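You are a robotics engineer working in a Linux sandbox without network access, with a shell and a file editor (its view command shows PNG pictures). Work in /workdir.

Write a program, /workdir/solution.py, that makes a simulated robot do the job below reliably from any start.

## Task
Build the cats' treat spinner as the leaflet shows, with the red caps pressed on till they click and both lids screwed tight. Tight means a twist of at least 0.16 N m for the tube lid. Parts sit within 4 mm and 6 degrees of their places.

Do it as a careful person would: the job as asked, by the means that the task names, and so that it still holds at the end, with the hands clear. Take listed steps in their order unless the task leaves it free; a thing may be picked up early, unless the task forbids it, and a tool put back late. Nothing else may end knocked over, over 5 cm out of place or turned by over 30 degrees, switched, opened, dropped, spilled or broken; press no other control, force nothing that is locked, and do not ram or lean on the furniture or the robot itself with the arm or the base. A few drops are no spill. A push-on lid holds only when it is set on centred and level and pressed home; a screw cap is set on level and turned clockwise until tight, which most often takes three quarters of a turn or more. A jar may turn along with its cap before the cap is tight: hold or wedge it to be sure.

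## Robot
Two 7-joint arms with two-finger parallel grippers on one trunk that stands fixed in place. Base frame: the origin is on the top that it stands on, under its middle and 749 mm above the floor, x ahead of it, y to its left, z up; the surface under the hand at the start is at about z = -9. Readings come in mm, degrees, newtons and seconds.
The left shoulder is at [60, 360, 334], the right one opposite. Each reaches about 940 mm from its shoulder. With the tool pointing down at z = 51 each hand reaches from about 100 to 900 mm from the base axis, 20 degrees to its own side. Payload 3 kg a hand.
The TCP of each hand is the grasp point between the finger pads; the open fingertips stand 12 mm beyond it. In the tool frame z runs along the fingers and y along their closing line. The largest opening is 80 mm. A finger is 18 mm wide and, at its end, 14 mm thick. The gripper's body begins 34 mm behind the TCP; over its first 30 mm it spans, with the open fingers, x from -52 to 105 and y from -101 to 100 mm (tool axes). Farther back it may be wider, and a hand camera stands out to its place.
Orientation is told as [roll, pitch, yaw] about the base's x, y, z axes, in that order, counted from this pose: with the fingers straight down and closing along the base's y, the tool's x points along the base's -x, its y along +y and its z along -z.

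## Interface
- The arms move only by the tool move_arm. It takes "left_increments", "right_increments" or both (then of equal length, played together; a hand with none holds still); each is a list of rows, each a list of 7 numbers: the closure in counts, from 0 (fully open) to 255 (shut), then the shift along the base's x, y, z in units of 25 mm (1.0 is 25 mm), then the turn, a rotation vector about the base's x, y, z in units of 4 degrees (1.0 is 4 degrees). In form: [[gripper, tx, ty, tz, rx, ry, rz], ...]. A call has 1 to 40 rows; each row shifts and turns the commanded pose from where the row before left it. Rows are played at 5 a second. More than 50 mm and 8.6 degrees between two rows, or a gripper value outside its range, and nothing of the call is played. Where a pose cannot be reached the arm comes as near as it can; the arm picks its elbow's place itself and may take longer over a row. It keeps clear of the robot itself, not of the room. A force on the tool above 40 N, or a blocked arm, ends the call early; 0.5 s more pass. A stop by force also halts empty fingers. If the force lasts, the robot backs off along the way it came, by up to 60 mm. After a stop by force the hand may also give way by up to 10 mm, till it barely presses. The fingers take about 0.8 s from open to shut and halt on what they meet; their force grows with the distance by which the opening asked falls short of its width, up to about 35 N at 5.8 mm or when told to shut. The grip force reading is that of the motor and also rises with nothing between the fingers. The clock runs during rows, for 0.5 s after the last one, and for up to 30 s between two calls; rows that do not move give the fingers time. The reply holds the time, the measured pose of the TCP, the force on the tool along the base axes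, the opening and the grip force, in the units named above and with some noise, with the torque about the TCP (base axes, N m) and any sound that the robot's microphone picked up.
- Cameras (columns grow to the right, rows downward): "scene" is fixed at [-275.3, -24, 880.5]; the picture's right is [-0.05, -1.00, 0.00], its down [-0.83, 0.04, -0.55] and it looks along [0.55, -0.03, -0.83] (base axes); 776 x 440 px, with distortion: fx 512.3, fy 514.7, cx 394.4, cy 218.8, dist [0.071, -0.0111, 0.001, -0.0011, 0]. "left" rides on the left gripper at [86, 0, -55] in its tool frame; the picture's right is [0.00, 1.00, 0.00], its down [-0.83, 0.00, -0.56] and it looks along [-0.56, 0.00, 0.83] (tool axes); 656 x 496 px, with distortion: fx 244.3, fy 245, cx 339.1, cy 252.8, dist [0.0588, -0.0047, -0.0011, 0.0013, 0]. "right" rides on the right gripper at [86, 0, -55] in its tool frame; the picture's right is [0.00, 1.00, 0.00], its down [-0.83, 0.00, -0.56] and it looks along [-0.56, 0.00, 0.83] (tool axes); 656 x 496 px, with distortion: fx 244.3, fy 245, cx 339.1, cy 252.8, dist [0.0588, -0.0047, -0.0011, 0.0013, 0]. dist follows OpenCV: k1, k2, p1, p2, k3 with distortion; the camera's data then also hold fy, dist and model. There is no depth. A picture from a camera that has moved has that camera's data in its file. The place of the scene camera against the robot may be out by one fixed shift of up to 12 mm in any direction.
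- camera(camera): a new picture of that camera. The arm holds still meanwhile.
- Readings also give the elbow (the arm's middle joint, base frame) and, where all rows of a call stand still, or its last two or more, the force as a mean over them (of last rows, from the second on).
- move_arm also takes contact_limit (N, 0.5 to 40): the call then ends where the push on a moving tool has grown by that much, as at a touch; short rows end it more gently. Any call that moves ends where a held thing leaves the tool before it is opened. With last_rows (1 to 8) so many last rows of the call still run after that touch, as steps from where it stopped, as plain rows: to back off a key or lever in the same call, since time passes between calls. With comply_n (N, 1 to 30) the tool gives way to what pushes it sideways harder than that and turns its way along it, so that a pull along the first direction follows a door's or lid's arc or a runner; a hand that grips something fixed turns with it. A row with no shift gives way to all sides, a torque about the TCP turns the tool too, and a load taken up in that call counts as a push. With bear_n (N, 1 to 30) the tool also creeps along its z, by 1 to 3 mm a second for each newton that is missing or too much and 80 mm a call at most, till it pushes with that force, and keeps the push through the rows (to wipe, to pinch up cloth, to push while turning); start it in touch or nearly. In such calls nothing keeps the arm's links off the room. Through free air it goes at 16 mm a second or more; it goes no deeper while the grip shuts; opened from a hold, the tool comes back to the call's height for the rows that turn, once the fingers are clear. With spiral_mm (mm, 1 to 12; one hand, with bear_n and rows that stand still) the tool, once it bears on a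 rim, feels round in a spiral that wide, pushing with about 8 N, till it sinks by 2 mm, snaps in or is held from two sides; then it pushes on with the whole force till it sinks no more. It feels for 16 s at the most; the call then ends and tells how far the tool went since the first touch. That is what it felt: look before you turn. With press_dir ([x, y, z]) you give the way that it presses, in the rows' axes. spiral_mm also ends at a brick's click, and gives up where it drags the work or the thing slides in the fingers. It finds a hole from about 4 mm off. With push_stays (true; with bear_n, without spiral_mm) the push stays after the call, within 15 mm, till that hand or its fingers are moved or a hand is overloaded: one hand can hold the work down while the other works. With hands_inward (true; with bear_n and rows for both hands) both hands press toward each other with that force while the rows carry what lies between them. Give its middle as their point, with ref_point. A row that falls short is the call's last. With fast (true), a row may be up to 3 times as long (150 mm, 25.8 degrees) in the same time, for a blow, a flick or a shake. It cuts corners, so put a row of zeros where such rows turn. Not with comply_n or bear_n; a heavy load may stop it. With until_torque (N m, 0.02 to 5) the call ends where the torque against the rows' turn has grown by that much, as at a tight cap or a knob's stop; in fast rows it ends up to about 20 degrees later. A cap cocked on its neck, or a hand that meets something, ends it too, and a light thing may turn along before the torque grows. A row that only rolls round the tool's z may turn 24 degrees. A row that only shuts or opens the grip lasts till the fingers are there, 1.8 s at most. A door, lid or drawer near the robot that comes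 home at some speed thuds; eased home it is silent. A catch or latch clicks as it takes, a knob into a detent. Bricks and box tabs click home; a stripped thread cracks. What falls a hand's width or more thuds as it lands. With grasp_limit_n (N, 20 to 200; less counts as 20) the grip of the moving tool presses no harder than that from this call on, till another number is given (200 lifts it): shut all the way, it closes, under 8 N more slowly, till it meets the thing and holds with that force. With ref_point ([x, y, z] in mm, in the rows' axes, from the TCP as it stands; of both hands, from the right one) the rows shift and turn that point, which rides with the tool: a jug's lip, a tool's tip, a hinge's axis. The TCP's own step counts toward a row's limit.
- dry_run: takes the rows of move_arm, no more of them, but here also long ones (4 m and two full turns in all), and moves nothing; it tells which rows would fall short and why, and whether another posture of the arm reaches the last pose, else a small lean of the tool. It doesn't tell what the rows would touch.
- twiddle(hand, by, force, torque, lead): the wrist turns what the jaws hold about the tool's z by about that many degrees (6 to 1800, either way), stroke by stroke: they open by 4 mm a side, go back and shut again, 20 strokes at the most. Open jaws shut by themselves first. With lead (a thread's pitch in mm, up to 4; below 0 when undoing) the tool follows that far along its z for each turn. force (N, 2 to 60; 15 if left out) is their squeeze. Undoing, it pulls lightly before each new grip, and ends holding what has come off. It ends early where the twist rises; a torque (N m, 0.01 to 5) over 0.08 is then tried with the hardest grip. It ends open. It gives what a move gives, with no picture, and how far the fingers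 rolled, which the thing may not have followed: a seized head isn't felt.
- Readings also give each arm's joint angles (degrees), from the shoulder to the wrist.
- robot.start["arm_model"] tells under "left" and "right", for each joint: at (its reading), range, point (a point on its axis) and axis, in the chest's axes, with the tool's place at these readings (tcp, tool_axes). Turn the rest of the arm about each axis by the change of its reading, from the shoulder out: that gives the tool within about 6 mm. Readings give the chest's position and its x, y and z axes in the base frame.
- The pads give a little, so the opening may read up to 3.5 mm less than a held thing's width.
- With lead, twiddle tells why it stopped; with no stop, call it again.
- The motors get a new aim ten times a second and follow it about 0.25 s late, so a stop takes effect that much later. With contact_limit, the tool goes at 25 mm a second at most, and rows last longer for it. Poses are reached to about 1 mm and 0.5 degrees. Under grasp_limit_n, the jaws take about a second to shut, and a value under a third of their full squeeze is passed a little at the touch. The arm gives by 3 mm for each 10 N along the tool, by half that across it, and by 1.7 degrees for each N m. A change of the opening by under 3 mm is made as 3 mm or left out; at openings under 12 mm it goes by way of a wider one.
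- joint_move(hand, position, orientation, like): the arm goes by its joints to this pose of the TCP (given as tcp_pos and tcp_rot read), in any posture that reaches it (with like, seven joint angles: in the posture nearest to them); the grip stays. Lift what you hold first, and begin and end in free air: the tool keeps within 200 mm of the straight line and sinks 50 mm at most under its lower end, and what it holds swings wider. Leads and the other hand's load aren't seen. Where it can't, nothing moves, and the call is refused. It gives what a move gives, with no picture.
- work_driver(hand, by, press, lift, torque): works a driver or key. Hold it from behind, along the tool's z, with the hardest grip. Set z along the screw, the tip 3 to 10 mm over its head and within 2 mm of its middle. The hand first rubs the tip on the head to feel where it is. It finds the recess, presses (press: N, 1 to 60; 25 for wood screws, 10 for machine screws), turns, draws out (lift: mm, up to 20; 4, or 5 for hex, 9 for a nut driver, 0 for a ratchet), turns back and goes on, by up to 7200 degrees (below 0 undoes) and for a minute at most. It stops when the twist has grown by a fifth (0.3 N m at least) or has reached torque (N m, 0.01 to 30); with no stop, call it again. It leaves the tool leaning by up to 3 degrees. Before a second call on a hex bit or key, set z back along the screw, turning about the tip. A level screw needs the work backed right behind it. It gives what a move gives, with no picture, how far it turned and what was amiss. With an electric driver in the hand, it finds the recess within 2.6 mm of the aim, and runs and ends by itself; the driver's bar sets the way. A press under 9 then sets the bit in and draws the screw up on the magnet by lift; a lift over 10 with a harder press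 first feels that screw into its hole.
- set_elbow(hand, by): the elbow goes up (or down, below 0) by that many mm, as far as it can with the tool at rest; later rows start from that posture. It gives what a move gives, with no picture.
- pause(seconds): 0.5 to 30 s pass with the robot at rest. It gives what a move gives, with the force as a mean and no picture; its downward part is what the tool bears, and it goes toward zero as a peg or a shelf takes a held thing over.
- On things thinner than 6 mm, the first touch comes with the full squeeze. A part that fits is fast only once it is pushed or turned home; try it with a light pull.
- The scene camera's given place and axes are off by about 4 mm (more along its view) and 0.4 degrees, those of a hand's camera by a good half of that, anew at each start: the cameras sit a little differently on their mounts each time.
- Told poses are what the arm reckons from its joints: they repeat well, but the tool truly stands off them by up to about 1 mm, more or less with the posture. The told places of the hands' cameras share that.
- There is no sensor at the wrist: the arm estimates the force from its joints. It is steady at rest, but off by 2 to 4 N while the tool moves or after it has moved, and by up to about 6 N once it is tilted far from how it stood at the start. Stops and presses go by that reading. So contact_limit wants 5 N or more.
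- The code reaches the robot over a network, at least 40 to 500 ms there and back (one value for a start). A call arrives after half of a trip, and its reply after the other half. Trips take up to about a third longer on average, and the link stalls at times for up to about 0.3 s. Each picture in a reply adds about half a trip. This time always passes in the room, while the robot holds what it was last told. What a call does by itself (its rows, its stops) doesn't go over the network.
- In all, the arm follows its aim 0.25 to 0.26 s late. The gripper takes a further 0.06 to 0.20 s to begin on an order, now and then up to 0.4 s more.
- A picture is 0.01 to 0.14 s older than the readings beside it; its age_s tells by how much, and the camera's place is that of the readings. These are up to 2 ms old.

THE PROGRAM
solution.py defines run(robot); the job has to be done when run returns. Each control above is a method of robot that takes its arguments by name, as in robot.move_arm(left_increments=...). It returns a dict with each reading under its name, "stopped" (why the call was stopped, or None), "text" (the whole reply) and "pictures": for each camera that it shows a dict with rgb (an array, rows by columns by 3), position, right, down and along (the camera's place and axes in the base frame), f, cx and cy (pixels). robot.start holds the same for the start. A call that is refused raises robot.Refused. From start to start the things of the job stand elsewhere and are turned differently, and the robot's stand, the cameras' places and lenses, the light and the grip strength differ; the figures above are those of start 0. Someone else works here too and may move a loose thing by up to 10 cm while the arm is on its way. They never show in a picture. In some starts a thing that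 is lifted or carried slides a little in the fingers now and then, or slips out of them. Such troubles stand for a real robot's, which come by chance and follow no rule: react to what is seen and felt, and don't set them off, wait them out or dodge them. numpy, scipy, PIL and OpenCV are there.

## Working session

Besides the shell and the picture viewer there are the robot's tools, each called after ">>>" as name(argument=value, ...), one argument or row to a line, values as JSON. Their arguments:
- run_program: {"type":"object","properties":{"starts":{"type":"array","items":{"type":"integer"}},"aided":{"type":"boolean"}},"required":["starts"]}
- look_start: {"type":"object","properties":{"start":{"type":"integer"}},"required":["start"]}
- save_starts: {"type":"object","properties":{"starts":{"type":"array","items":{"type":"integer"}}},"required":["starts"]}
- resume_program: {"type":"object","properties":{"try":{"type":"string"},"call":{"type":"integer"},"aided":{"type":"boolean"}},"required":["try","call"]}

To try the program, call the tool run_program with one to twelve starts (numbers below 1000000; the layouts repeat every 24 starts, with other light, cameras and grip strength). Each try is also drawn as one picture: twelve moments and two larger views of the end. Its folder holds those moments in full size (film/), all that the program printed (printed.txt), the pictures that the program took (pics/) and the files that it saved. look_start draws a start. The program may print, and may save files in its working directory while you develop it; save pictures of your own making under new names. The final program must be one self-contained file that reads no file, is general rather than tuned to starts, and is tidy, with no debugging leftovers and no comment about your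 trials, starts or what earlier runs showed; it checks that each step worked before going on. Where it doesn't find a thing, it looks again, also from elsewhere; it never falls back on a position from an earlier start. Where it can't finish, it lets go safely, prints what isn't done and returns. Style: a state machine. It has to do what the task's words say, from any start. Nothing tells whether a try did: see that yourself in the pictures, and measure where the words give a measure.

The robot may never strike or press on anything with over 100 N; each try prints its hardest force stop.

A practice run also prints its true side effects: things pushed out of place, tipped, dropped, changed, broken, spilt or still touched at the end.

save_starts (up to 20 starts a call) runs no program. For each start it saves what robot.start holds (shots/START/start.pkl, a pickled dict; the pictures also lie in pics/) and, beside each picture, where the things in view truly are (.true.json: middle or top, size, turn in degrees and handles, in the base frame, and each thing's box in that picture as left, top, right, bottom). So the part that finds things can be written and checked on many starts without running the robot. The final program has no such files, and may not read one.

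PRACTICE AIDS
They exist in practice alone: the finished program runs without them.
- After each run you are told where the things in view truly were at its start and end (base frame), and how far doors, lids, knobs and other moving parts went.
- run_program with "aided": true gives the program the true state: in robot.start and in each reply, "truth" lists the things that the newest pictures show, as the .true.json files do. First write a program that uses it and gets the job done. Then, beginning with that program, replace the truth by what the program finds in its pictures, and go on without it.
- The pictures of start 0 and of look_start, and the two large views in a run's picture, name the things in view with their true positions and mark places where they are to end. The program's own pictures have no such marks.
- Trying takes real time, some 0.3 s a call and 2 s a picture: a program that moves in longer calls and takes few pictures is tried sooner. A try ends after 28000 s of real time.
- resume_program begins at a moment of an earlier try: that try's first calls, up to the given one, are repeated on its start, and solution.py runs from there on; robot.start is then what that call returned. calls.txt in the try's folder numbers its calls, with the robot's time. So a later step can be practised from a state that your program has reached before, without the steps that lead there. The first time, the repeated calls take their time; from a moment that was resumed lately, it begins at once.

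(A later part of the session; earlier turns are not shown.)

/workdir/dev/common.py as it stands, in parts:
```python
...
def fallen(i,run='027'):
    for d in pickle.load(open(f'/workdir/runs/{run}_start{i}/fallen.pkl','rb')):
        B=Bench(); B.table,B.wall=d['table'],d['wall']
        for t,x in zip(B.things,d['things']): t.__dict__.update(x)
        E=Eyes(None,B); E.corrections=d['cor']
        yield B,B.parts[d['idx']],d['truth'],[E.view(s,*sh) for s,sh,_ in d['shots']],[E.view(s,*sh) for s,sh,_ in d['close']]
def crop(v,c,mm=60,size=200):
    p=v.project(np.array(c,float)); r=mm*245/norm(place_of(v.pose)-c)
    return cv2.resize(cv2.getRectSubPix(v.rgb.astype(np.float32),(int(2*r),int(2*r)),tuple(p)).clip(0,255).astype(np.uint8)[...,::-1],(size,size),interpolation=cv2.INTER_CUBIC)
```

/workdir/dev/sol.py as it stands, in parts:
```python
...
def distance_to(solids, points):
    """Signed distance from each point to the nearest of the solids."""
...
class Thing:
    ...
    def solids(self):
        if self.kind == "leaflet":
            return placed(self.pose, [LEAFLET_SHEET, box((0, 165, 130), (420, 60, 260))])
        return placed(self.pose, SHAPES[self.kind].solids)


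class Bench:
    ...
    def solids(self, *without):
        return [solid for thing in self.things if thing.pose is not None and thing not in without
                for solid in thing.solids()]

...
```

```bash
cd /workdir && cat src/80_job.py; cat dev/dbg.py dev/common.py dev/x5.py dev/build.sh dev/R dev/S dev/L dev/ed.py
```

```text
# ---------------------------------------------------------------- the job

# Poses (position, yaw, pitch) from which the hands' cameras cover the table between them.
LOOKOUTS = {"right": [((350, -330, 430), -15, 10), ((380, -520, 430), -50, 20),
                      ((380, -150, 430), 50, 20), ((270, -110, 400), 110, 25)],
            "left": [((350, 170, 440), 35, 15), ((380, 60, 430), -30, 10), ((250, 110, 400), -110, 25)]}
MOST_SETBACKS = 6
LID_TORQUE = 0.3
LID_PITCH = 3
LID_TRAVEL = 4.8


class State(Enum):
    SURVEY = auto()
    SEARCH = auto()
    CHOOSE = auto()
    APPROACH = auto()
    DRAW = auto()
    GRASP = auto()
    CARRY = auto()
    LAY_DOWN = auto()
    ALIGN = auto()
    INSERT = auto()
    PRESS = auto()
    SCREW = auto()
    CHECK = auto()
    RECOVER = auto()
    FINISH = auto()
    DONE = auto()


class Job:
    """The state machine. Each state is the method of its name, which returns the next state."""

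    def __init__(self, robot):
        self.hands, self.bench = Hands(robot), Bench()
        self.eyes = Eyes(self.hands, self.bench)
        self.side, self.move, self.held = "right", None, None
        self.setbacks, self.tries = [], 0
        self.aim, self.failures = None, []
        self.random = np.random.default_rng(0)

    def run(self):
        state = State.SURVEY
        while state is not State.DONE:
            state = self.step(state)

    def step(self, state):
        try:
            return getattr(self, state.name.lower())()
        except Setback as setback:
            self.setbacks.append(str(setback))
            if self.aim is not None:
                self.failures.append((20 if isinstance(setback, OutOfReach) else 1, self.side, self.aim))
            return State.RECOVER if len(self.setbacks) < MOST_SETBACKS else State.FINISH

    # ---- helpers

    def tool(self):
        return self.hands.tool(self.side)

    def goal(self):
        """Where the part of the present move is to go."""
        move = self.move
        if move.seat is None:
            return move.goal
        return self.bench.board.pose @ SEATS[move.part.kind][move.seat] @ move.goal

    def tool_over_goal(self, height=0):
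        return shift(height * Z) @ self.goal() @ inv(self.held)

    def height_over_goal(self):
        return (place_of(self.tool() @ self.held) - place_of(self.goal()))[2]

    def room(self, side, *without, floor=0, load=None):
        other = OTHER[side]
        other_balls = self.hands.arms[other].balls(self.hands.posture(other))[0][0]
        return Room(self.hands.arms[side], self.bench.obstacles(*without, floor=floor), other_balls,
                    self.hands.opening(side), load)

    def travel(self, side, postures):
        """Goes to the first of these postures to which there is a clear way."""
        load = load_balls(self.move.part.kind, self.held) if self.held is not None else None
        room = self.room(side, floor=TRAVEL_HEIGHT, load=load)
        for posture in list(postures) * 2:
            way = room.way(self.hands.posture(side), posture, self.random)
            if way is None:
                continue
            try:
                if not all(self.hands.swing(side, leg) for leg in way[1:]):
                    raise Setback(f"the {side} arm was stopped on its way")
                return
            except OutOfReach:
                room.WAY_GAP += 8
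        raise OutOfReach(f"the {side} arm finds no way")

    def park(self, side):
        if np.abs(self.hands.posture(side) - PARKED).max() > 15:
            self.travel(side, [PARKED])

    def use(self, side):
        self.park(OTHER[side])
        self.side = side

    def postures_along(self, *tools, without=()):
        self.aim = tools[-1]
        postures, costs = self.room(self.side, *without).postures_along(list(tools))
        return postures[np.argsort(costs + norm(postures - self.hands.posture(self.side), axis=1) / 200)[:4]]

    def go(self, *tools, **options):
        if not self.hands.move(self.side, *tools, **options):
            raise Setback(f"a move ended early: {self.hands.reading['stopped']}")
        if self.hands.fell_short() and not near(self.tool(), tools[-1], 4, 3):
            raise OutOfReach("a move fell short")

    def holds(self):
        return self.held is not None and abs(self.hands.opening(self.side) - self.move.pick.width) < 6

    def check_hold(self):
        if not self.holds():
            raise Setback(f"the {self.move.part.kind} is not held")

    def measure(self):
        """Takes a picture to see how the part sits in the hand, and where the board is."""
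        kind, bench = self.move.part.kind, self.bench
        view = self.eyes.look(self.side)
        self.check_hold()
        fit = seek_edges([view], SHAPES[kind], self.tool() @ self.held, self.tool(), (4, 0.3, 4, 0.5, 6, 0.5))
        if fit.agreement < 0.4:
            raise Setback(f"the {kind} does not sit in the hand as it should")
        self.held = inv(self.tool()) @ fit.pose
        view.blank_out(placed(fit.pose, SHAPES[kind].solids))
        if self.move.seat is not None and not bench.track_board(view, place_of(self.goal())):
            raise Setback("the board is not where it was")

    # ---- states

    def survey(self):
        hands, bench, views = self.hands, self.bench, []
        for side in SIDES:
            x, _, z = place_of(hands.tool(side))
            if z < 400 and bench.wall is None:
                hands.move_by(side, (np.clip(430 - x, -120, 0), 0, 420 - z))
        for side, lookouts in LOOKOUTS.items():
            self.use(side)
            hands.grip(side, 80)
            shots = []
            for lookout in lookouts:
                postures = self.postures_along(tool_at(*lookout))
                if len(postures):
                    self.travel(side, postures)
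                    shots.append(self.eyes.shoot(side))
            if side not in self.eyes.corrections:
                self.eyes.calibrate(side, shots)
            views += [self.eyes.view(side, *shot) for shot in shots]
        bench.find(views, bench.missing())
        bench.wall = bench.wall or TopView(views, bench.table, *WHOLE_TABLE, 6).wall()
        if bench.missing() or bench.wall is None:
            raise Setback("not everything was found")
        return State.CHOOSE

    def search(self):
        for part in self.bench.loose():
            part.pose = None
        return State.SURVEY

    def choose(self):
        if self.bench.missing():
            return State.SEARCH
        kind = next((kind for kind in SEATS if self.bench.open_seats(kind)), None)
        if kind is None:
            return State.FINISH
        self.move, self.tries = Planner(self.bench, self.hands.arms, self.failures).best_move(kind), 0
        if self.move is None:
            raise Setback(f"no {kind} can be reached")
        return State.APPROACH

    def approach(self):
        move, part = self.move, self.move.part
        planned = part.pose @ move.pick.tool
        self.use(move.pick.side)
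        self.hands.grip(self.side, move.pick.opening)
        self.travel(self.side, self.postures_along(*way_down(planned, move.pick.lift), without=[part]))
        for height in (LIFT, 40):
            if height < LIFT:
                self.go(shift(height * Z) @ part.pose @ move.pick.tool, step=15)
            self.bench.track_loose(self.eyes.look(self.side), part)
            if part.pose is None or not near(part.pose @ move.pick.tool, planned, 8, 8):
                self.go(shift(move.pick.lift) @ planned)
                return State.CHOOSE
        return State.GRASP if move.pick.width else State.DRAW

    def draw(self):
        move, part = self.move, self.move.part
        tool = part.pose @ move.pick.tool
        self.go(shift(8 * Z) @ tool, step=5, contact_limit=10)
        self.hands.move(self.side, shift(-4 * Z) @ tool, step=1.5, contact_limit=6)
        self.go(shift((place_of(move.goal) - place_of(part.pose)) * (1, 1, 0)) @ self.tool(),
                step=5, bear_n=6, press_dir=[0, 0, -1])
        part.pose = move.goal
        self.go(shift(LIFT * Z) @ self.tool())
        return State.CHOOSE

    def grasp(self):
        part = self.move.part
        tool = part.pose @ self.move.pick.tool
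        self.hands.move(self.side, shift(30 * Z) @ tool, tool, step=5, contact_limit=10)
        if not near(self.tool(), tool, 2.5, 2):
            raise Setback(f"the fingers met something beside the {part.kind}")
        self.hands.grip(self.side, 0)
        self.held, part.pose = inv(self.tool()) @ part.pose, None
        self.check_hold()
        self.go(*way_down(tool, self.move.pick.lift)[1::-1], step=15)
        self.check_hold()
        return State.CARRY

    def carry(self):
        if self.move.seat is None:
            tools = way_down(self.tool_over_goal(), LIFT * Z)
        else:
            tools = way_in(self.move.part.kind, self.goal(), inv(self.held), self.bench.board.pose)
        self.travel(self.side, self.postures_along(*tools))
        self.measure()
        return State.LAY_DOWN if self.move.seat is None else State.ALIGN

    def lay_down(self):
        self.go(self.tool_over_goal(12), step=15)
        self.hands.move(self.side, self.tool_over_goal(-0.5), step=2, contact_limit=7)
        self.let_go()
        self.go(shift(LIFT * Z) @ self.tool())
        return State.CHOOSE

    def let_go(self):
        self.move.part.pose, self.held = self.tool() @ self.held, None
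        self.hands.grip(self.side, self.move.pick.width + 12)

    def align(self):
        height = ENTRY[self.move.part.kind] + 7
        self.hands.move(self.side, self.tool_over_goal(self.height_over_goal()))
        for _ in range(3):
            self.go(self.tool_over_goal(height), step=5, contact_limit=9)
            self.measure()
            if near(self.tool(), self.tool_over_goal(height), 1.5, 1):
                break
        return State.INSERT

    def insert(self):
        hands, kind = self.hands, self.move.part.kind
        self.go(self.tool_over_goal(ENTRY[kind] + 3), step=2)
        hands.move(self.side, self.tool_over_goal(ENTRY[kind] + 1), self.tool_over_goal(-1), step=2, contact_limit=7)
        if self.height_over_goal() > 4:
            self.check_hold()
            hands.move(self.side, rest=10, bear_n=10, spiral_mm=3, press_dir=[0, 0, -1])
        self.check_hold()
        if self.height_over_goal() > 4:
            self.tries += 1
            if self.tries > 2:
                raise Setback(f"the {kind} does not go in")
            return State.ALIGN
        if kind == "cap":
            return State.PRESS
        self.let_go()
        return State.SCREW if kind == "lid" else State.CHECK

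    def press(self):
        hands = self.hands
        for depth in (5, 3, 2, 1):
            hands.move_by(self.side, -depth * Z, step=1)
            if hands.heard("snap"):
                break
        else:
            raise Setback("the cap does not click")
        self.let_go()
        return State.CHECK

    def stroke(self, by, torque):
        """Turns the lid with the fingers between the caps; tells how far it went and whether it is tight."""
        hands = self.hands
        middle = nearest_in_turn(screwing_poses(self.goal(), self.bench.board.pose), self.tool())
        self.go(middle @ turn(-by / 2 * Z))
        hands.call("twiddle", hand=self.side, by=by, force=30, torque=torque, lead=LID_PITCH)
        stopped = hands.reading["stopped"]
        if stopped and "rose" not in stopped:
            raise Setback(f"the lid cannot be turned: {stopped}")
        return hands.reading["fingers rolled"], bool(stopped)

    def screw(self):
        for _ in range(30):
            if self.stroke(STROKE, LID_TORQUE)[1]:
                rolled, tight = self.stroke(STROKE, 1.2 * LID_TORQUE)
                if tight and rolled < 35:
                    return State.CHECK
        raise Setback("the lid does not get tight")

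    def check(self):
        part, goal = self.move.part, self.goal()
        self.go(shift(60 * Z) @ self.tool(), step=15)
        if part.kind == "lid":
            goal = goal @ shift(-LID_TRAVEL * Z)
        view = self.eyes.look(self.side)
        fit = max((seek_edges([view], SHAPES[part.kind], goal @ turn(angle * Z), goal, (2, 2, 3, 2, 1, 8),
                              self.bench.solids(part)) for angle in range(0, 120 if part.kind == "lid" else 1, 15)),
                  key=lambda fit: fit.agreement)
        self.checked = fit
        self.bench.fit(part, self.move.seat, fit.pose if part.kind == "lid" else goal)
        self.go(shift(40 * Z) @ self.tool())
        return State.CHOOSE

    def recover(self):
        if self.holds() or self.setbacks.count("not everything was found") > 0:
            return State.FINISH
        self.held = None
        if self.hands.opening(self.side) > 5:
            self.hands.grip(self.side, min(self.hands.opening(self.side) + 6, 80))
        self.hands.move_by(self.side, np.clip(250 - place_of(self.tool())[2], 10, 130) * Z, step=15)
        return State.SEARCH

    def finish(self):
        for side in SIDES:
            try:
                self.park(side)
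            except Setback:
                pass
        return State.DONE


def run(robot):
    Job(robot).run()


import pickle,time
def log(*a): print(*a,file=open('log.txt','a'))
KIND={'spinner board':'board','slotted upright':'upright','treat tube':'tube','end cap':'cap','tube lid':'lid'}
class Dbg(Job):
    def __init__(s,robot):
        np.set_printoptions(precision=1,suppress=True,linewidth=190)
        Job.__init__(s,robot); s.n=0; s.truth=[]; H=s.hands; call=H.call; cam=robot.camera; s.quiet=True
        def c(control,**k):
            s.n+=1
            try: r=call(control,**k)
            except Setback as e: log('    #%d REFUSED'%s.n,k.get('hand'),*[np.rint(v).astype(int) for v in(k.get('position',0),k.get('like',0),H.posture(s.side))],str(e)[23:70]); s.n-=1; raise
            R=H.reading; STATES['call',s.n]=(control,k,{a:b for a,b in R.items() if a not in('pictures','text')})
            ex=[l[:130] for l in R['text'].splitlines() if not l.startswith(('left_','right_','chest','time','truth')) and 'allow' not in l]
            if ex or 'contact_limit' in k or 'bear_n' in k: log('    #%d'%s.n,control,place_of(H.tool(s.side)),'F',np.array(R[s.side+'_wrist_force']),'o',H.opening(s.side),'h %.1f'%s.height_over_goal() if s.held is not None and s.move.goal is not None and s.bench.board.pose is not None else '',ex)
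            return r
        def camera(**k):
            s.n+=1; r=cam(**k); s.truth=r.get('truth',[]); c=k['camera']; STATES['look',s.n]=(c,H.tool(c),H.opening(c),s.truth,s.held); return r
        H.call=c; robot.camera=camera
        tl=s.bench.track_loose
        def track_loose(v,p):
            was={q:q.pose for q in s.bench.loose()}; tl(v,p)
            log('    #%d loose'%s.n,p.kind,'LOST' if p.pose is None else (place_of(p.pose)-place_of(was[p]),round(float(turn_of(p.pose@inv(was[p]))[2]),1)),s.err(p.kind,p.pose),[(q.kind,None if q.pose is None else place_of(q.pose)) for q in was if q is not p and q.pose is not was[q]])
        s.bench.track_loose=track_loose
    def err(s,kind,pose):
        c=[t for t in s.truth if KIND.get(t['name'])==kind]
        if pose is None or not c: return ''
        p=place_of(pose)+(16.5*Z if kind=='board' else 0); t=min(c,key=lambda t:norm(t['centre']-p)); return 'err%s tilt%s'%(p-t['centre'],t['tilt'])
    def measure(s):
        h,b=s.held,s.bench.board.pose
        try: return Job.measure(s)
        finally:
            if s.held is not None and s.bench.board.pose is not None:
                D=s.held@inv(h); log('    #%d held'%s.n,place_of(D),turn_of(D),'ag',['%.2f/%d'%f[1:] for f in FITS[-2:]],s.err(s.move.part.kind,s.tool()@s.held),'board',place_of(s.bench.board.pose)-place_of(b),s.err('board',s.bench.board.pose))
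    def step(s,state):
        t=time.time(); n=len(s.setbacks)
        s.dump(state)
        new=Job.step(s,state); m=s.move; x=''
        if state is State.CHOOSE and new is State.APPROACH: x='%s %s seat %s cost %.1f slant %d open %d at %s'%(m.part.kind,m.pick.side,m.seat,m.cost,round(angle_between(m.pick.tool[:3,2],-Z)),m.pick.opening,place_of(m.part.pose))+('' if m.seat is not None else ' to %s'%place_of(m.goal))
        if state is State.CHECK and len(s.setbacks)==n: f=FITS[-1] if not hasattr(s,'checked') else s.checked; D=inv(s.goal())@f.pose; x='%.2f/%d %s %s %s'%(f.agreement,f.count,place_of(D),turn_of(D),s.err(m.part.kind,s.goal()))
        if state is State.SURVEY: x='%.1f %s %s'%(s.bench.table,s.bench.wall,['%.2f'%f.agreement for f in FITS[:2]])
        if x or len(s.setbacks)>n or state not in(State.APPROACH,State.GRASP,State.CARRY,State.ALIGN,State.INSERT): log('#%d'%s.n,'%.0fs'%s.hands.reading['time'],state.name,'(%.0f)'%(time.time()-t),x,*['SETBACK '+a for a in s.setbacks[n:]])
        return new
    def dump(s,state):
        B=s.bench; m=s.move
        STATES[s.n]=dict(state=state.name,things=[dict(t.__dict__) for t in B.things],table=B.table,wall=B.wall,cor=dict(s.eyes.corrections),side=s.side,held=s.held,closure=dict(s.hands.closure),move=None if m is None else tuple(m._replace(part=B.things.index(m.part),pick=tuple(m.pick))),q={k:s.hands.posture(k) for k in SIDES})
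        pickle.dump(STATES,open('states.pkl','wb'))
STATES={};FITS=[];_seek=seek_edges
def seek_edges(*a,**k): f=_seek(*a,**k); FITS.append(f); return f
RESUME=None
def run(robot):
    j=Dbg(robot)
    if RESUME is None: j.run(); j.dump(State.DONE); return
    import base64; j.n,S=pickle.loads(base64.b64decode(RESUME)); B=j.bench
    for t,d in zip(B.things,S['things']): t.__dict__.update(d)
    B.table,B.wall,j.eyes.corrections,j.side,j.held,j.hands.closure=[S[k] for k in('table','wall','cor','side','held','closure')]
    if S['move']: m=Move(*S['move']); j.move=m._replace(part=B.things[m.part],pick=Pick(*m.pick))
    state=State[S['state']]
    while state is not State.DONE and j.n<STOP: state=j.step(state)
    j.dump(state)
from sol import *
import pickle,glob,time,json,sys
from lay import truth
from cam import tile
np.set_printoptions(precision=2,suppress=True,linewidth=170)
def load(i):
    d=pickle.load(open(sorted(glob.glob(f'/workdir/runs/0*_start{i}/data.pkl'))[0],'rb'))
    s=pickle.load(open(f'/workdir/shots/{i}/start.pkl','rb'))
    return s,d,truth(i)
def tableof(T): return np.mean([t['centre'][2]-(16 if 'upr' in t['name'] else t['size'][2])/2 for t in T]+[t['foot_top_z'][0] for t in T])
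def mk(p,tool,op,table,C=np.eye(4)):
    v=View(p);v.pose=v.pose@C
    if tool is not None:
        v.blank_out(placed(tool,hand_in_view(op)))
    v.balance(grid((100,-560),(560,300),8,table).reshape(-1,3)); return v
def draw(v,items,k=3,pad=25):
    P=[v.project(v.edges_seen(o,p,ot)[0]) for o,p,ot in items]; A=np.vstack(P)
    x0,y0=np.maximum(A.min(0)-pad,0).astype(int);x1,y1=(A.max(0)+pad).astype(int)
    im=np.clip(v.rgb[y0:y1,x0:x1,::-1],0,255).astype(np.uint8); k=min(k,600/max(im.shape))
    im=cv2.resize(im,None,fx=k,fy=k,interpolation=cv2.INTER_CUBIC)
    for Q,c in zip(P,[(0,255,0),(255,255,0),(255,0,255)]*5):
        for q in Q: cv2.circle(im,tuple((((q-[x0,y0]+.5)*k-.5)*16).astype(int).tolist()),12,c,-1,cv2.LINE_AA,4)
    return im
KIND={'spinner board':'board','slotted upright':'upright','treat tube':'tube','end cap':'cap','tube lid':'lid'}
def tpose(t,tz):
    k=KIND.get(t['name'],'leaflet'); h={'board':0,'upright':8,'tube':47.5,'cap':8.5,'lid':8,'leaflet':0}[k]
    P=shift([*t['centre'][:2],tz+h])@turn(t['yaw']*Z)
    return k,(P@turn(90*Y) if k=='upright' else P)
def picf(f):
    j=json.load(open(f[:-4]+'.json')); j['rgb']=cv2.imread(f)[...,::-1]; return j
def rect(v,F,w,h,k,grid=0):
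    a,b=np.meshgrid(np.arange(-w*k,w*k+1)/k,np.arange(-h*k,h*k+1)/k)
    P=apply(F,np.stack([a.ravel(),b.ravel(),0*a.ravel()],1)).reshape(a.shape+(3,))
    im=cv2.remap(v.rgb,v.project(P).astype(np.float32),None,cv2.INTER_CUBIC).clip(0,255).astype(np.uint8)[...,::-1].copy()
    if grid: im[((a%grid==0)&(np.round(b*k)%3==0))|((b%grid==0)&(np.round(a*k)%3==0))]=(0,255,0); im[(a==0)|(b==0)]=(255,255,0)
    return im
def survey(i,tags=('survey',)):
    cal=pickle.load(open('/workdir/dev/cal.pkl','rb'));s,d,T=load(i);tz=tableof(T);vs=[]
    for tag,sd,p,t,o in d:
        if tag in tags and sd!='scene': v=mk(p,t,o,tz,cal[i,sd]); vs.append(v)
    return vs,[tpose(t,tz) for t in T],tz
def state(run,n):
    S=pickle.load(open(f'/workdir/runs/{run}/states.pkl','rb')); S=S[max(k for k in S if isinstance(k,int) and k<=n)]
    B=Bench()
    for t,d in zip(B.things,S['things']): t.__dict__.update(d)
    B.table,B.wall=S['table'],S['wall']; return B,S
def picof(run,n):
    r='/workdir/runs/'+run
    calls=[int(l.split()[0]) for l in open(r+'/calls.txt') if l.split()[-1]=='camera']
    pics=[p for p in sorted(glob.glob(r+'/pics/*.png'),key=lambda p:int(p.split('/')[-1].split('_')[0])) if '/000_' not in p]
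    return dict(zip(calls[::-1],pics[::-1]))[n]
def arms(i):
    s=pickle.load(open(f'/workdir/shots/{i%24}/start.pkl','rb')); return {k:Arm(k,s) for k in SIDES}
def fallen(i,run='027'):
    for d in pickle.load(open(f'/workdir/runs/{run}_start{i}/fallen.pkl','rb')):
        B=Bench(); B.table,B.wall=d['table'],d['wall']
        for t,x in zip(B.things,d['things']): t.__dict__.update(x)
        E=Eyes(None,B); E.corrections=d['cor']
        yield B,B.parts[d['idx']],d['truth'],[E.view(s,*sh) for s,sh,_ in d['shots']],[E.view(s,*sh) for s,sh,_ in d['close']]
def crop(v,c,mm=60,size=200):
    p=v.project(np.array(c,float)); r=mm*245/norm(place_of(v.pose)-c)
    return cv2.resize(cv2.getRectSubPix(v.rgb.astype(np.float32),(int(2*r),int(2*r)),tuple(p)).clip(0,255).astype(np.uint8)[...,::-1],(size,size),interpolation=cv2.INTER_CUBIC)

def run(robot):
    j=Dbg(robot); H=j.hands; B=j.bench; j.step(State.SURVEY); rng=np.random.default_rng(int(abs(place_of(B.board.pose)[0])))
    out=[]
    for idx in (8,3,5,0,9,4,6,1):
      try:
        part=B.parts[idx]; P=Planner(B,H.arms); picks=P.picks(part,any_grasps(part.kind,part.pose))
        if not picks: continue
        pick=min(picks,key=lambda p:p.cost+rng.uniform(0,3)-(idx in(9,4,6))*angle_between(p.tool[:3,2],-Z)/9); j.move=Move(0,part,pick,None,None)
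        if j.step(State.APPROACH) is not State.GRASP or j.step(State.GRASP) is not State.CARRY: j.held=None; continue
        for _ in range(300):
            spot=place_of(B.board.pose@shift([rng.uniform(-170,170),rng.uniform(-130,130),0])) if rng.random()<.6 else np.array([rng.uniform(220,480),rng.uniform(-300,200),B.table])
            T=tool_at(spot+rng.uniform(130,200)*Z,rng.uniform(-90,90),rng.uniform(-60,70)*(.3 if idx==8 else 1))
            if spot[0]<200 or distance_to([s for p in B.loose() for s in p.solids()],spot)<45: continue
            q=j.postures_along(T,T)
            if len(q): break
        j.travel(j.side,q); H.closure[j.side]=0; H.move_by(j.side,turn(rng.uniform(0,360)*Z)[:3,0]*40+10*Z,step=22); j.held=None; H.move_by(j.side,60*Z)
        shots=[]
        for side,lookouts in LOOKOUTS.items():
            j.use(side); H.grip(side,80)
            for l in lookouts:
                q=j.postures_along(tool_at(*l))
                if len(q): j.travel(side,q); shots.append((side,j.eyes.shoot(side),j.truth))
        ts=[t for _,_,T in shots for t in T if KIND.get(t['name'])==part.kind and all(norm(place_of(p.pose)-t['centre'])>9 for p in B.loose())]
        t=ts[0] if ts else None; log('DROP',part.kind,t and (t['centre'],t['yaw'],t['tilt']))
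        close=[]
        if t:
          c=np.array(t['centre'])
          for side in SIDES:
            for yaw in ((-150,-90,-30) if side=='left' else (30,90,150)):
                j.use(side); q=j.postures_along(tool_at(c+150*Z,yaw)@shift(20*X))
                if len(q): j.travel(side,q); close.append((side,j.eyes.shoot(side),j.truth))
        out.append(dict(idx=idx,truth=t,shots=shots,close=close,things=[dict(x.__dict__) for x in B.things],table=B.table,wall=B.wall,cor=j.eyes.corrections))
        pickle.dump(out,open('fallen.pkl','wb'))
        if t: part.pose=shift(c)@turn(t['yaw']*Z)@turn(t['tilt']*Y)
      except Setback as e: log('ERR',e); j.held=None
#!/bin/bash
# build.sh [extra files]: dev/sol.py = clean program, solution.py = program + extras
cd /workdir; cat src/[0-9]*.py > dev/sol.py; cat dev/sol.py "$@" > solution.py
#!/usr/bin/env python
# R run call [stop]: logging build that resumes from the last state boundary <= call
import sys,pickle,base64,os
S=pickle.load(open(f'/workdir/runs/{sys.argv[1]}/states.pkl','rb')); n=max(k for k in S if isinstance(k,int) and k<=int(sys.argv[2]))
if len(sys.argv)>4: S[n]['state']=sys.argv[4]
open('/workdir/dev/res.py','w').write('\nRESUME=%r\nSTOP=%s\n'%(base64.b64encode(pickle.dumps((n,S[n]))),(sys.argv[3:] or [99999])[0]))
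os.system('/workdir/dev/build.sh dev/dbg.py dev/res.py'); print('resume at',n,S[n]['state'])
#!/bin/bash
# S run : setbacks and notable lines of all starts of a run
for d in /workdir/runs/$1_start*; do r=$(basename $d); echo "== $r: $(grep -c ' CHECK ' $d/log.txt) checks, $(tail -1 $d/log.txt | cut -c1-60) $(tail -3 $d/printed.txt | cut -c1-200)"; /workdir/dev/L $r | grep -E "SETBACK|REFUSED|LOST|left the tool|thud|pop|NOTE" | cut -c1-${2:-190}; done
#!/bin/bash
# L run_start : compact log
sed -e 's/"\(left\|right\) joints allow[^"]*",\? \?//g' /workdir/runs/$1/log.txt | sed -e 's/array(//g; s/  */ /g; s/\[ /[/g; s/move_arm/mv/; s/ \[\]$//; s/stopped in row [0-9]* ([a-z]* hand): //; s/the force on the tool changed.*/touch/; s/the [a-z]* tool went since the first touch/went/; s/it sank and bears.*/sank/'
import glob
def rep(n,a,b):
    p=glob.glob(f'/workdir/src/{n}*.py')[0] if isinstance(n,int) else '/workdir/'+n; s=open(p).read()
    assert s.count(a)==1,(n,s.count(a),a[:70]); open(p,'w').write(s.replace(a,b))
def between(n,a,z,b):
    p=glob.glob(f'/workdir/src/{n}*.py')[0] if isinstance(n,int) else '/workdir/'+n; s=open(p).read()
    assert s.count(a)==1,(n,s.count(a),a[:70]); i=s.index(a); j=s.index(z,i+len(a)) if z else len(s); open(p,'w').write(s[:i]+b+s[j:])
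```

```bash
cd /workdir/dev && cat cam.py | head -40; cat > t30.py <<'E'
from common import *
ims=[]
for i in (1,12,19):
    for n,(B,part,t,sv,cv) in enumerate(fallen(i)):
        print(i,n,part.kind,part.colour,t and (np.array(t['centre'])-B.table*Z,t['yaw'],t['tilt']),len(sv),len(cv), t and distance_to(B.board.solids(),np.array(t['centre'])))
        if t and cv: ims.append(crop(cv[0],t['centre'],75,190))
while len(ims)%7: ims.append(0*ims[0])
cv2.imwrite('a.png',np.vstack([np.hstack(ims[k:k+7]) for k in range(0,len(ims),7)]))
E
python t30.py
```

```text
import numpy as np,cv2,json
class Cam:
    def __init__(s,f):
        j=json.load(open(f[:-4]+'.json')); s.im=cv2.imread(f)
        s.p=np.array(j['position']); s.R=np.array([j['right'],j['down'],j['along']]); s.K=np.array([[j['f'],0,j['cx']],[0,j['fy'],j['cy']],[0,0,1]]); s.d=np.array(j['dist'],float)
    def proj(s,P):
        P=np.asarray(P,float); q=(P.reshape(-1,3)-s.p)@s.R.T
        return cv2.projectPoints(q,np.zeros(3),np.zeros(3),s.K,s.d)[0].reshape(P.shape[:-1]+(2,))
    def rect(s,o,u,v,w,h,k=6,grid=10):
        a,b=np.meshgrid(np.arange(-w*k,w*k+1)/k,np.arange(-h*k,h*k+1)/k)
        uv=s.proj(np.array(o)+a[...,None]*u+b[...,None]*v).astype(np.float32)
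        im=cv2.remap(s.im,uv[...,0],uv[...,1],cv2.INTER_CUBIC)
        m=((np.abs(a%grid)<1e-6)&(np.round(b*k)%4==0))|((np.abs(b%grid)<1e-6)&(np.round(a*k)%4==0)); im[m]=(0,255,0)
        im[(a==0)|(b==0)]=(255,255,0)
        return im
def U(a): a=np.radians(a); return np.array([np.cos(a),np.sin(a),0])
def tile(ims,cols,f='/workdir/dev/a.png'):
    H=max(i.shape[0] for i in ims);W=max(i.shape[1] for i in ims)
    out=np.zeros((H*((len(ims)+cols-1)//cols),W*cols,3),np.uint8)
    for k,i in enumerate(ims): out[k//cols*H:k//cols*H+i.shape[0],k%cols*W:k%cols*W+i.shape[1]]=i
    cv2.imwrite(f,out)
1 0 lid white (array([ 593.  , -218.  ,   43.79]), 80.0, 35) 7 6 26.04384754186383
1 1 tube teal (array([471.  , -64.  ,  74.79]), -65.0, 0) 7 6 47.78930003393627
1 2 cap red (array([407.  ,  43.  ,   8.79]), -180.0, 180) 7 6 70.71958538438588
1 3 upright orange (array([ 498.  , -215.  ,   37.79]), 21.0, 88) 7 6 10.78933035398541
1 4 tube orange (array([ 643.  , -121.  ,   21.79]), 107.0, 90) 7 3 103.49173042180513
1 5 upright orange (array([ 305.  , -125.  ,    7.79]), -65.0, 90) 7 6 63.583714159450324
12 0 lid white (array([242.  ,  27.  ,   7.47]), 66.0, 0) 7 6 129.18721409035584
12 1 tube teal (array([434.  ,  67.  ,  21.47]), 131.0, 90) 7 6 107.90098824431925
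12 2 cap red (array([ 586.  , -145.  ,   10.47]), -49.0, 90) 7 6 77.26854348971818
12 3 upright orange (array([ 325.  , -312.  ,    7.47]), -158.0, 90) 7 4 69.66972301158788
12 4 lid white None 7 0 None
12 5 tube orange None 7 0 None
12 6 upright orange None 7 0 None
19 0 lid white (array([371. , -16. ,   7.5]), -52.0, 180) 7 6 71.11754627544829
19 1 tube teal (array([ 267. , -200. ,   73.5]), 161.0, 0) 7 4 46.49777546721665
19 2 upright orange (array([ 495. , -268. ,    7.5]), 12.0, 90) 7 6 60.538280806912184
19 3 lid white (array([376. , 322. ,   7.5]), 159.0, 180) 7 1 393.04576825605955
19 4 tube orange (array([ 381. , -155. ,   48.5]), 51.0, 90) 7 6 21.497830880545443
19 5 upright orange (array([392. , -96. ,  40.5]), 116.0, 86) 7 6 7.922727304001401
```

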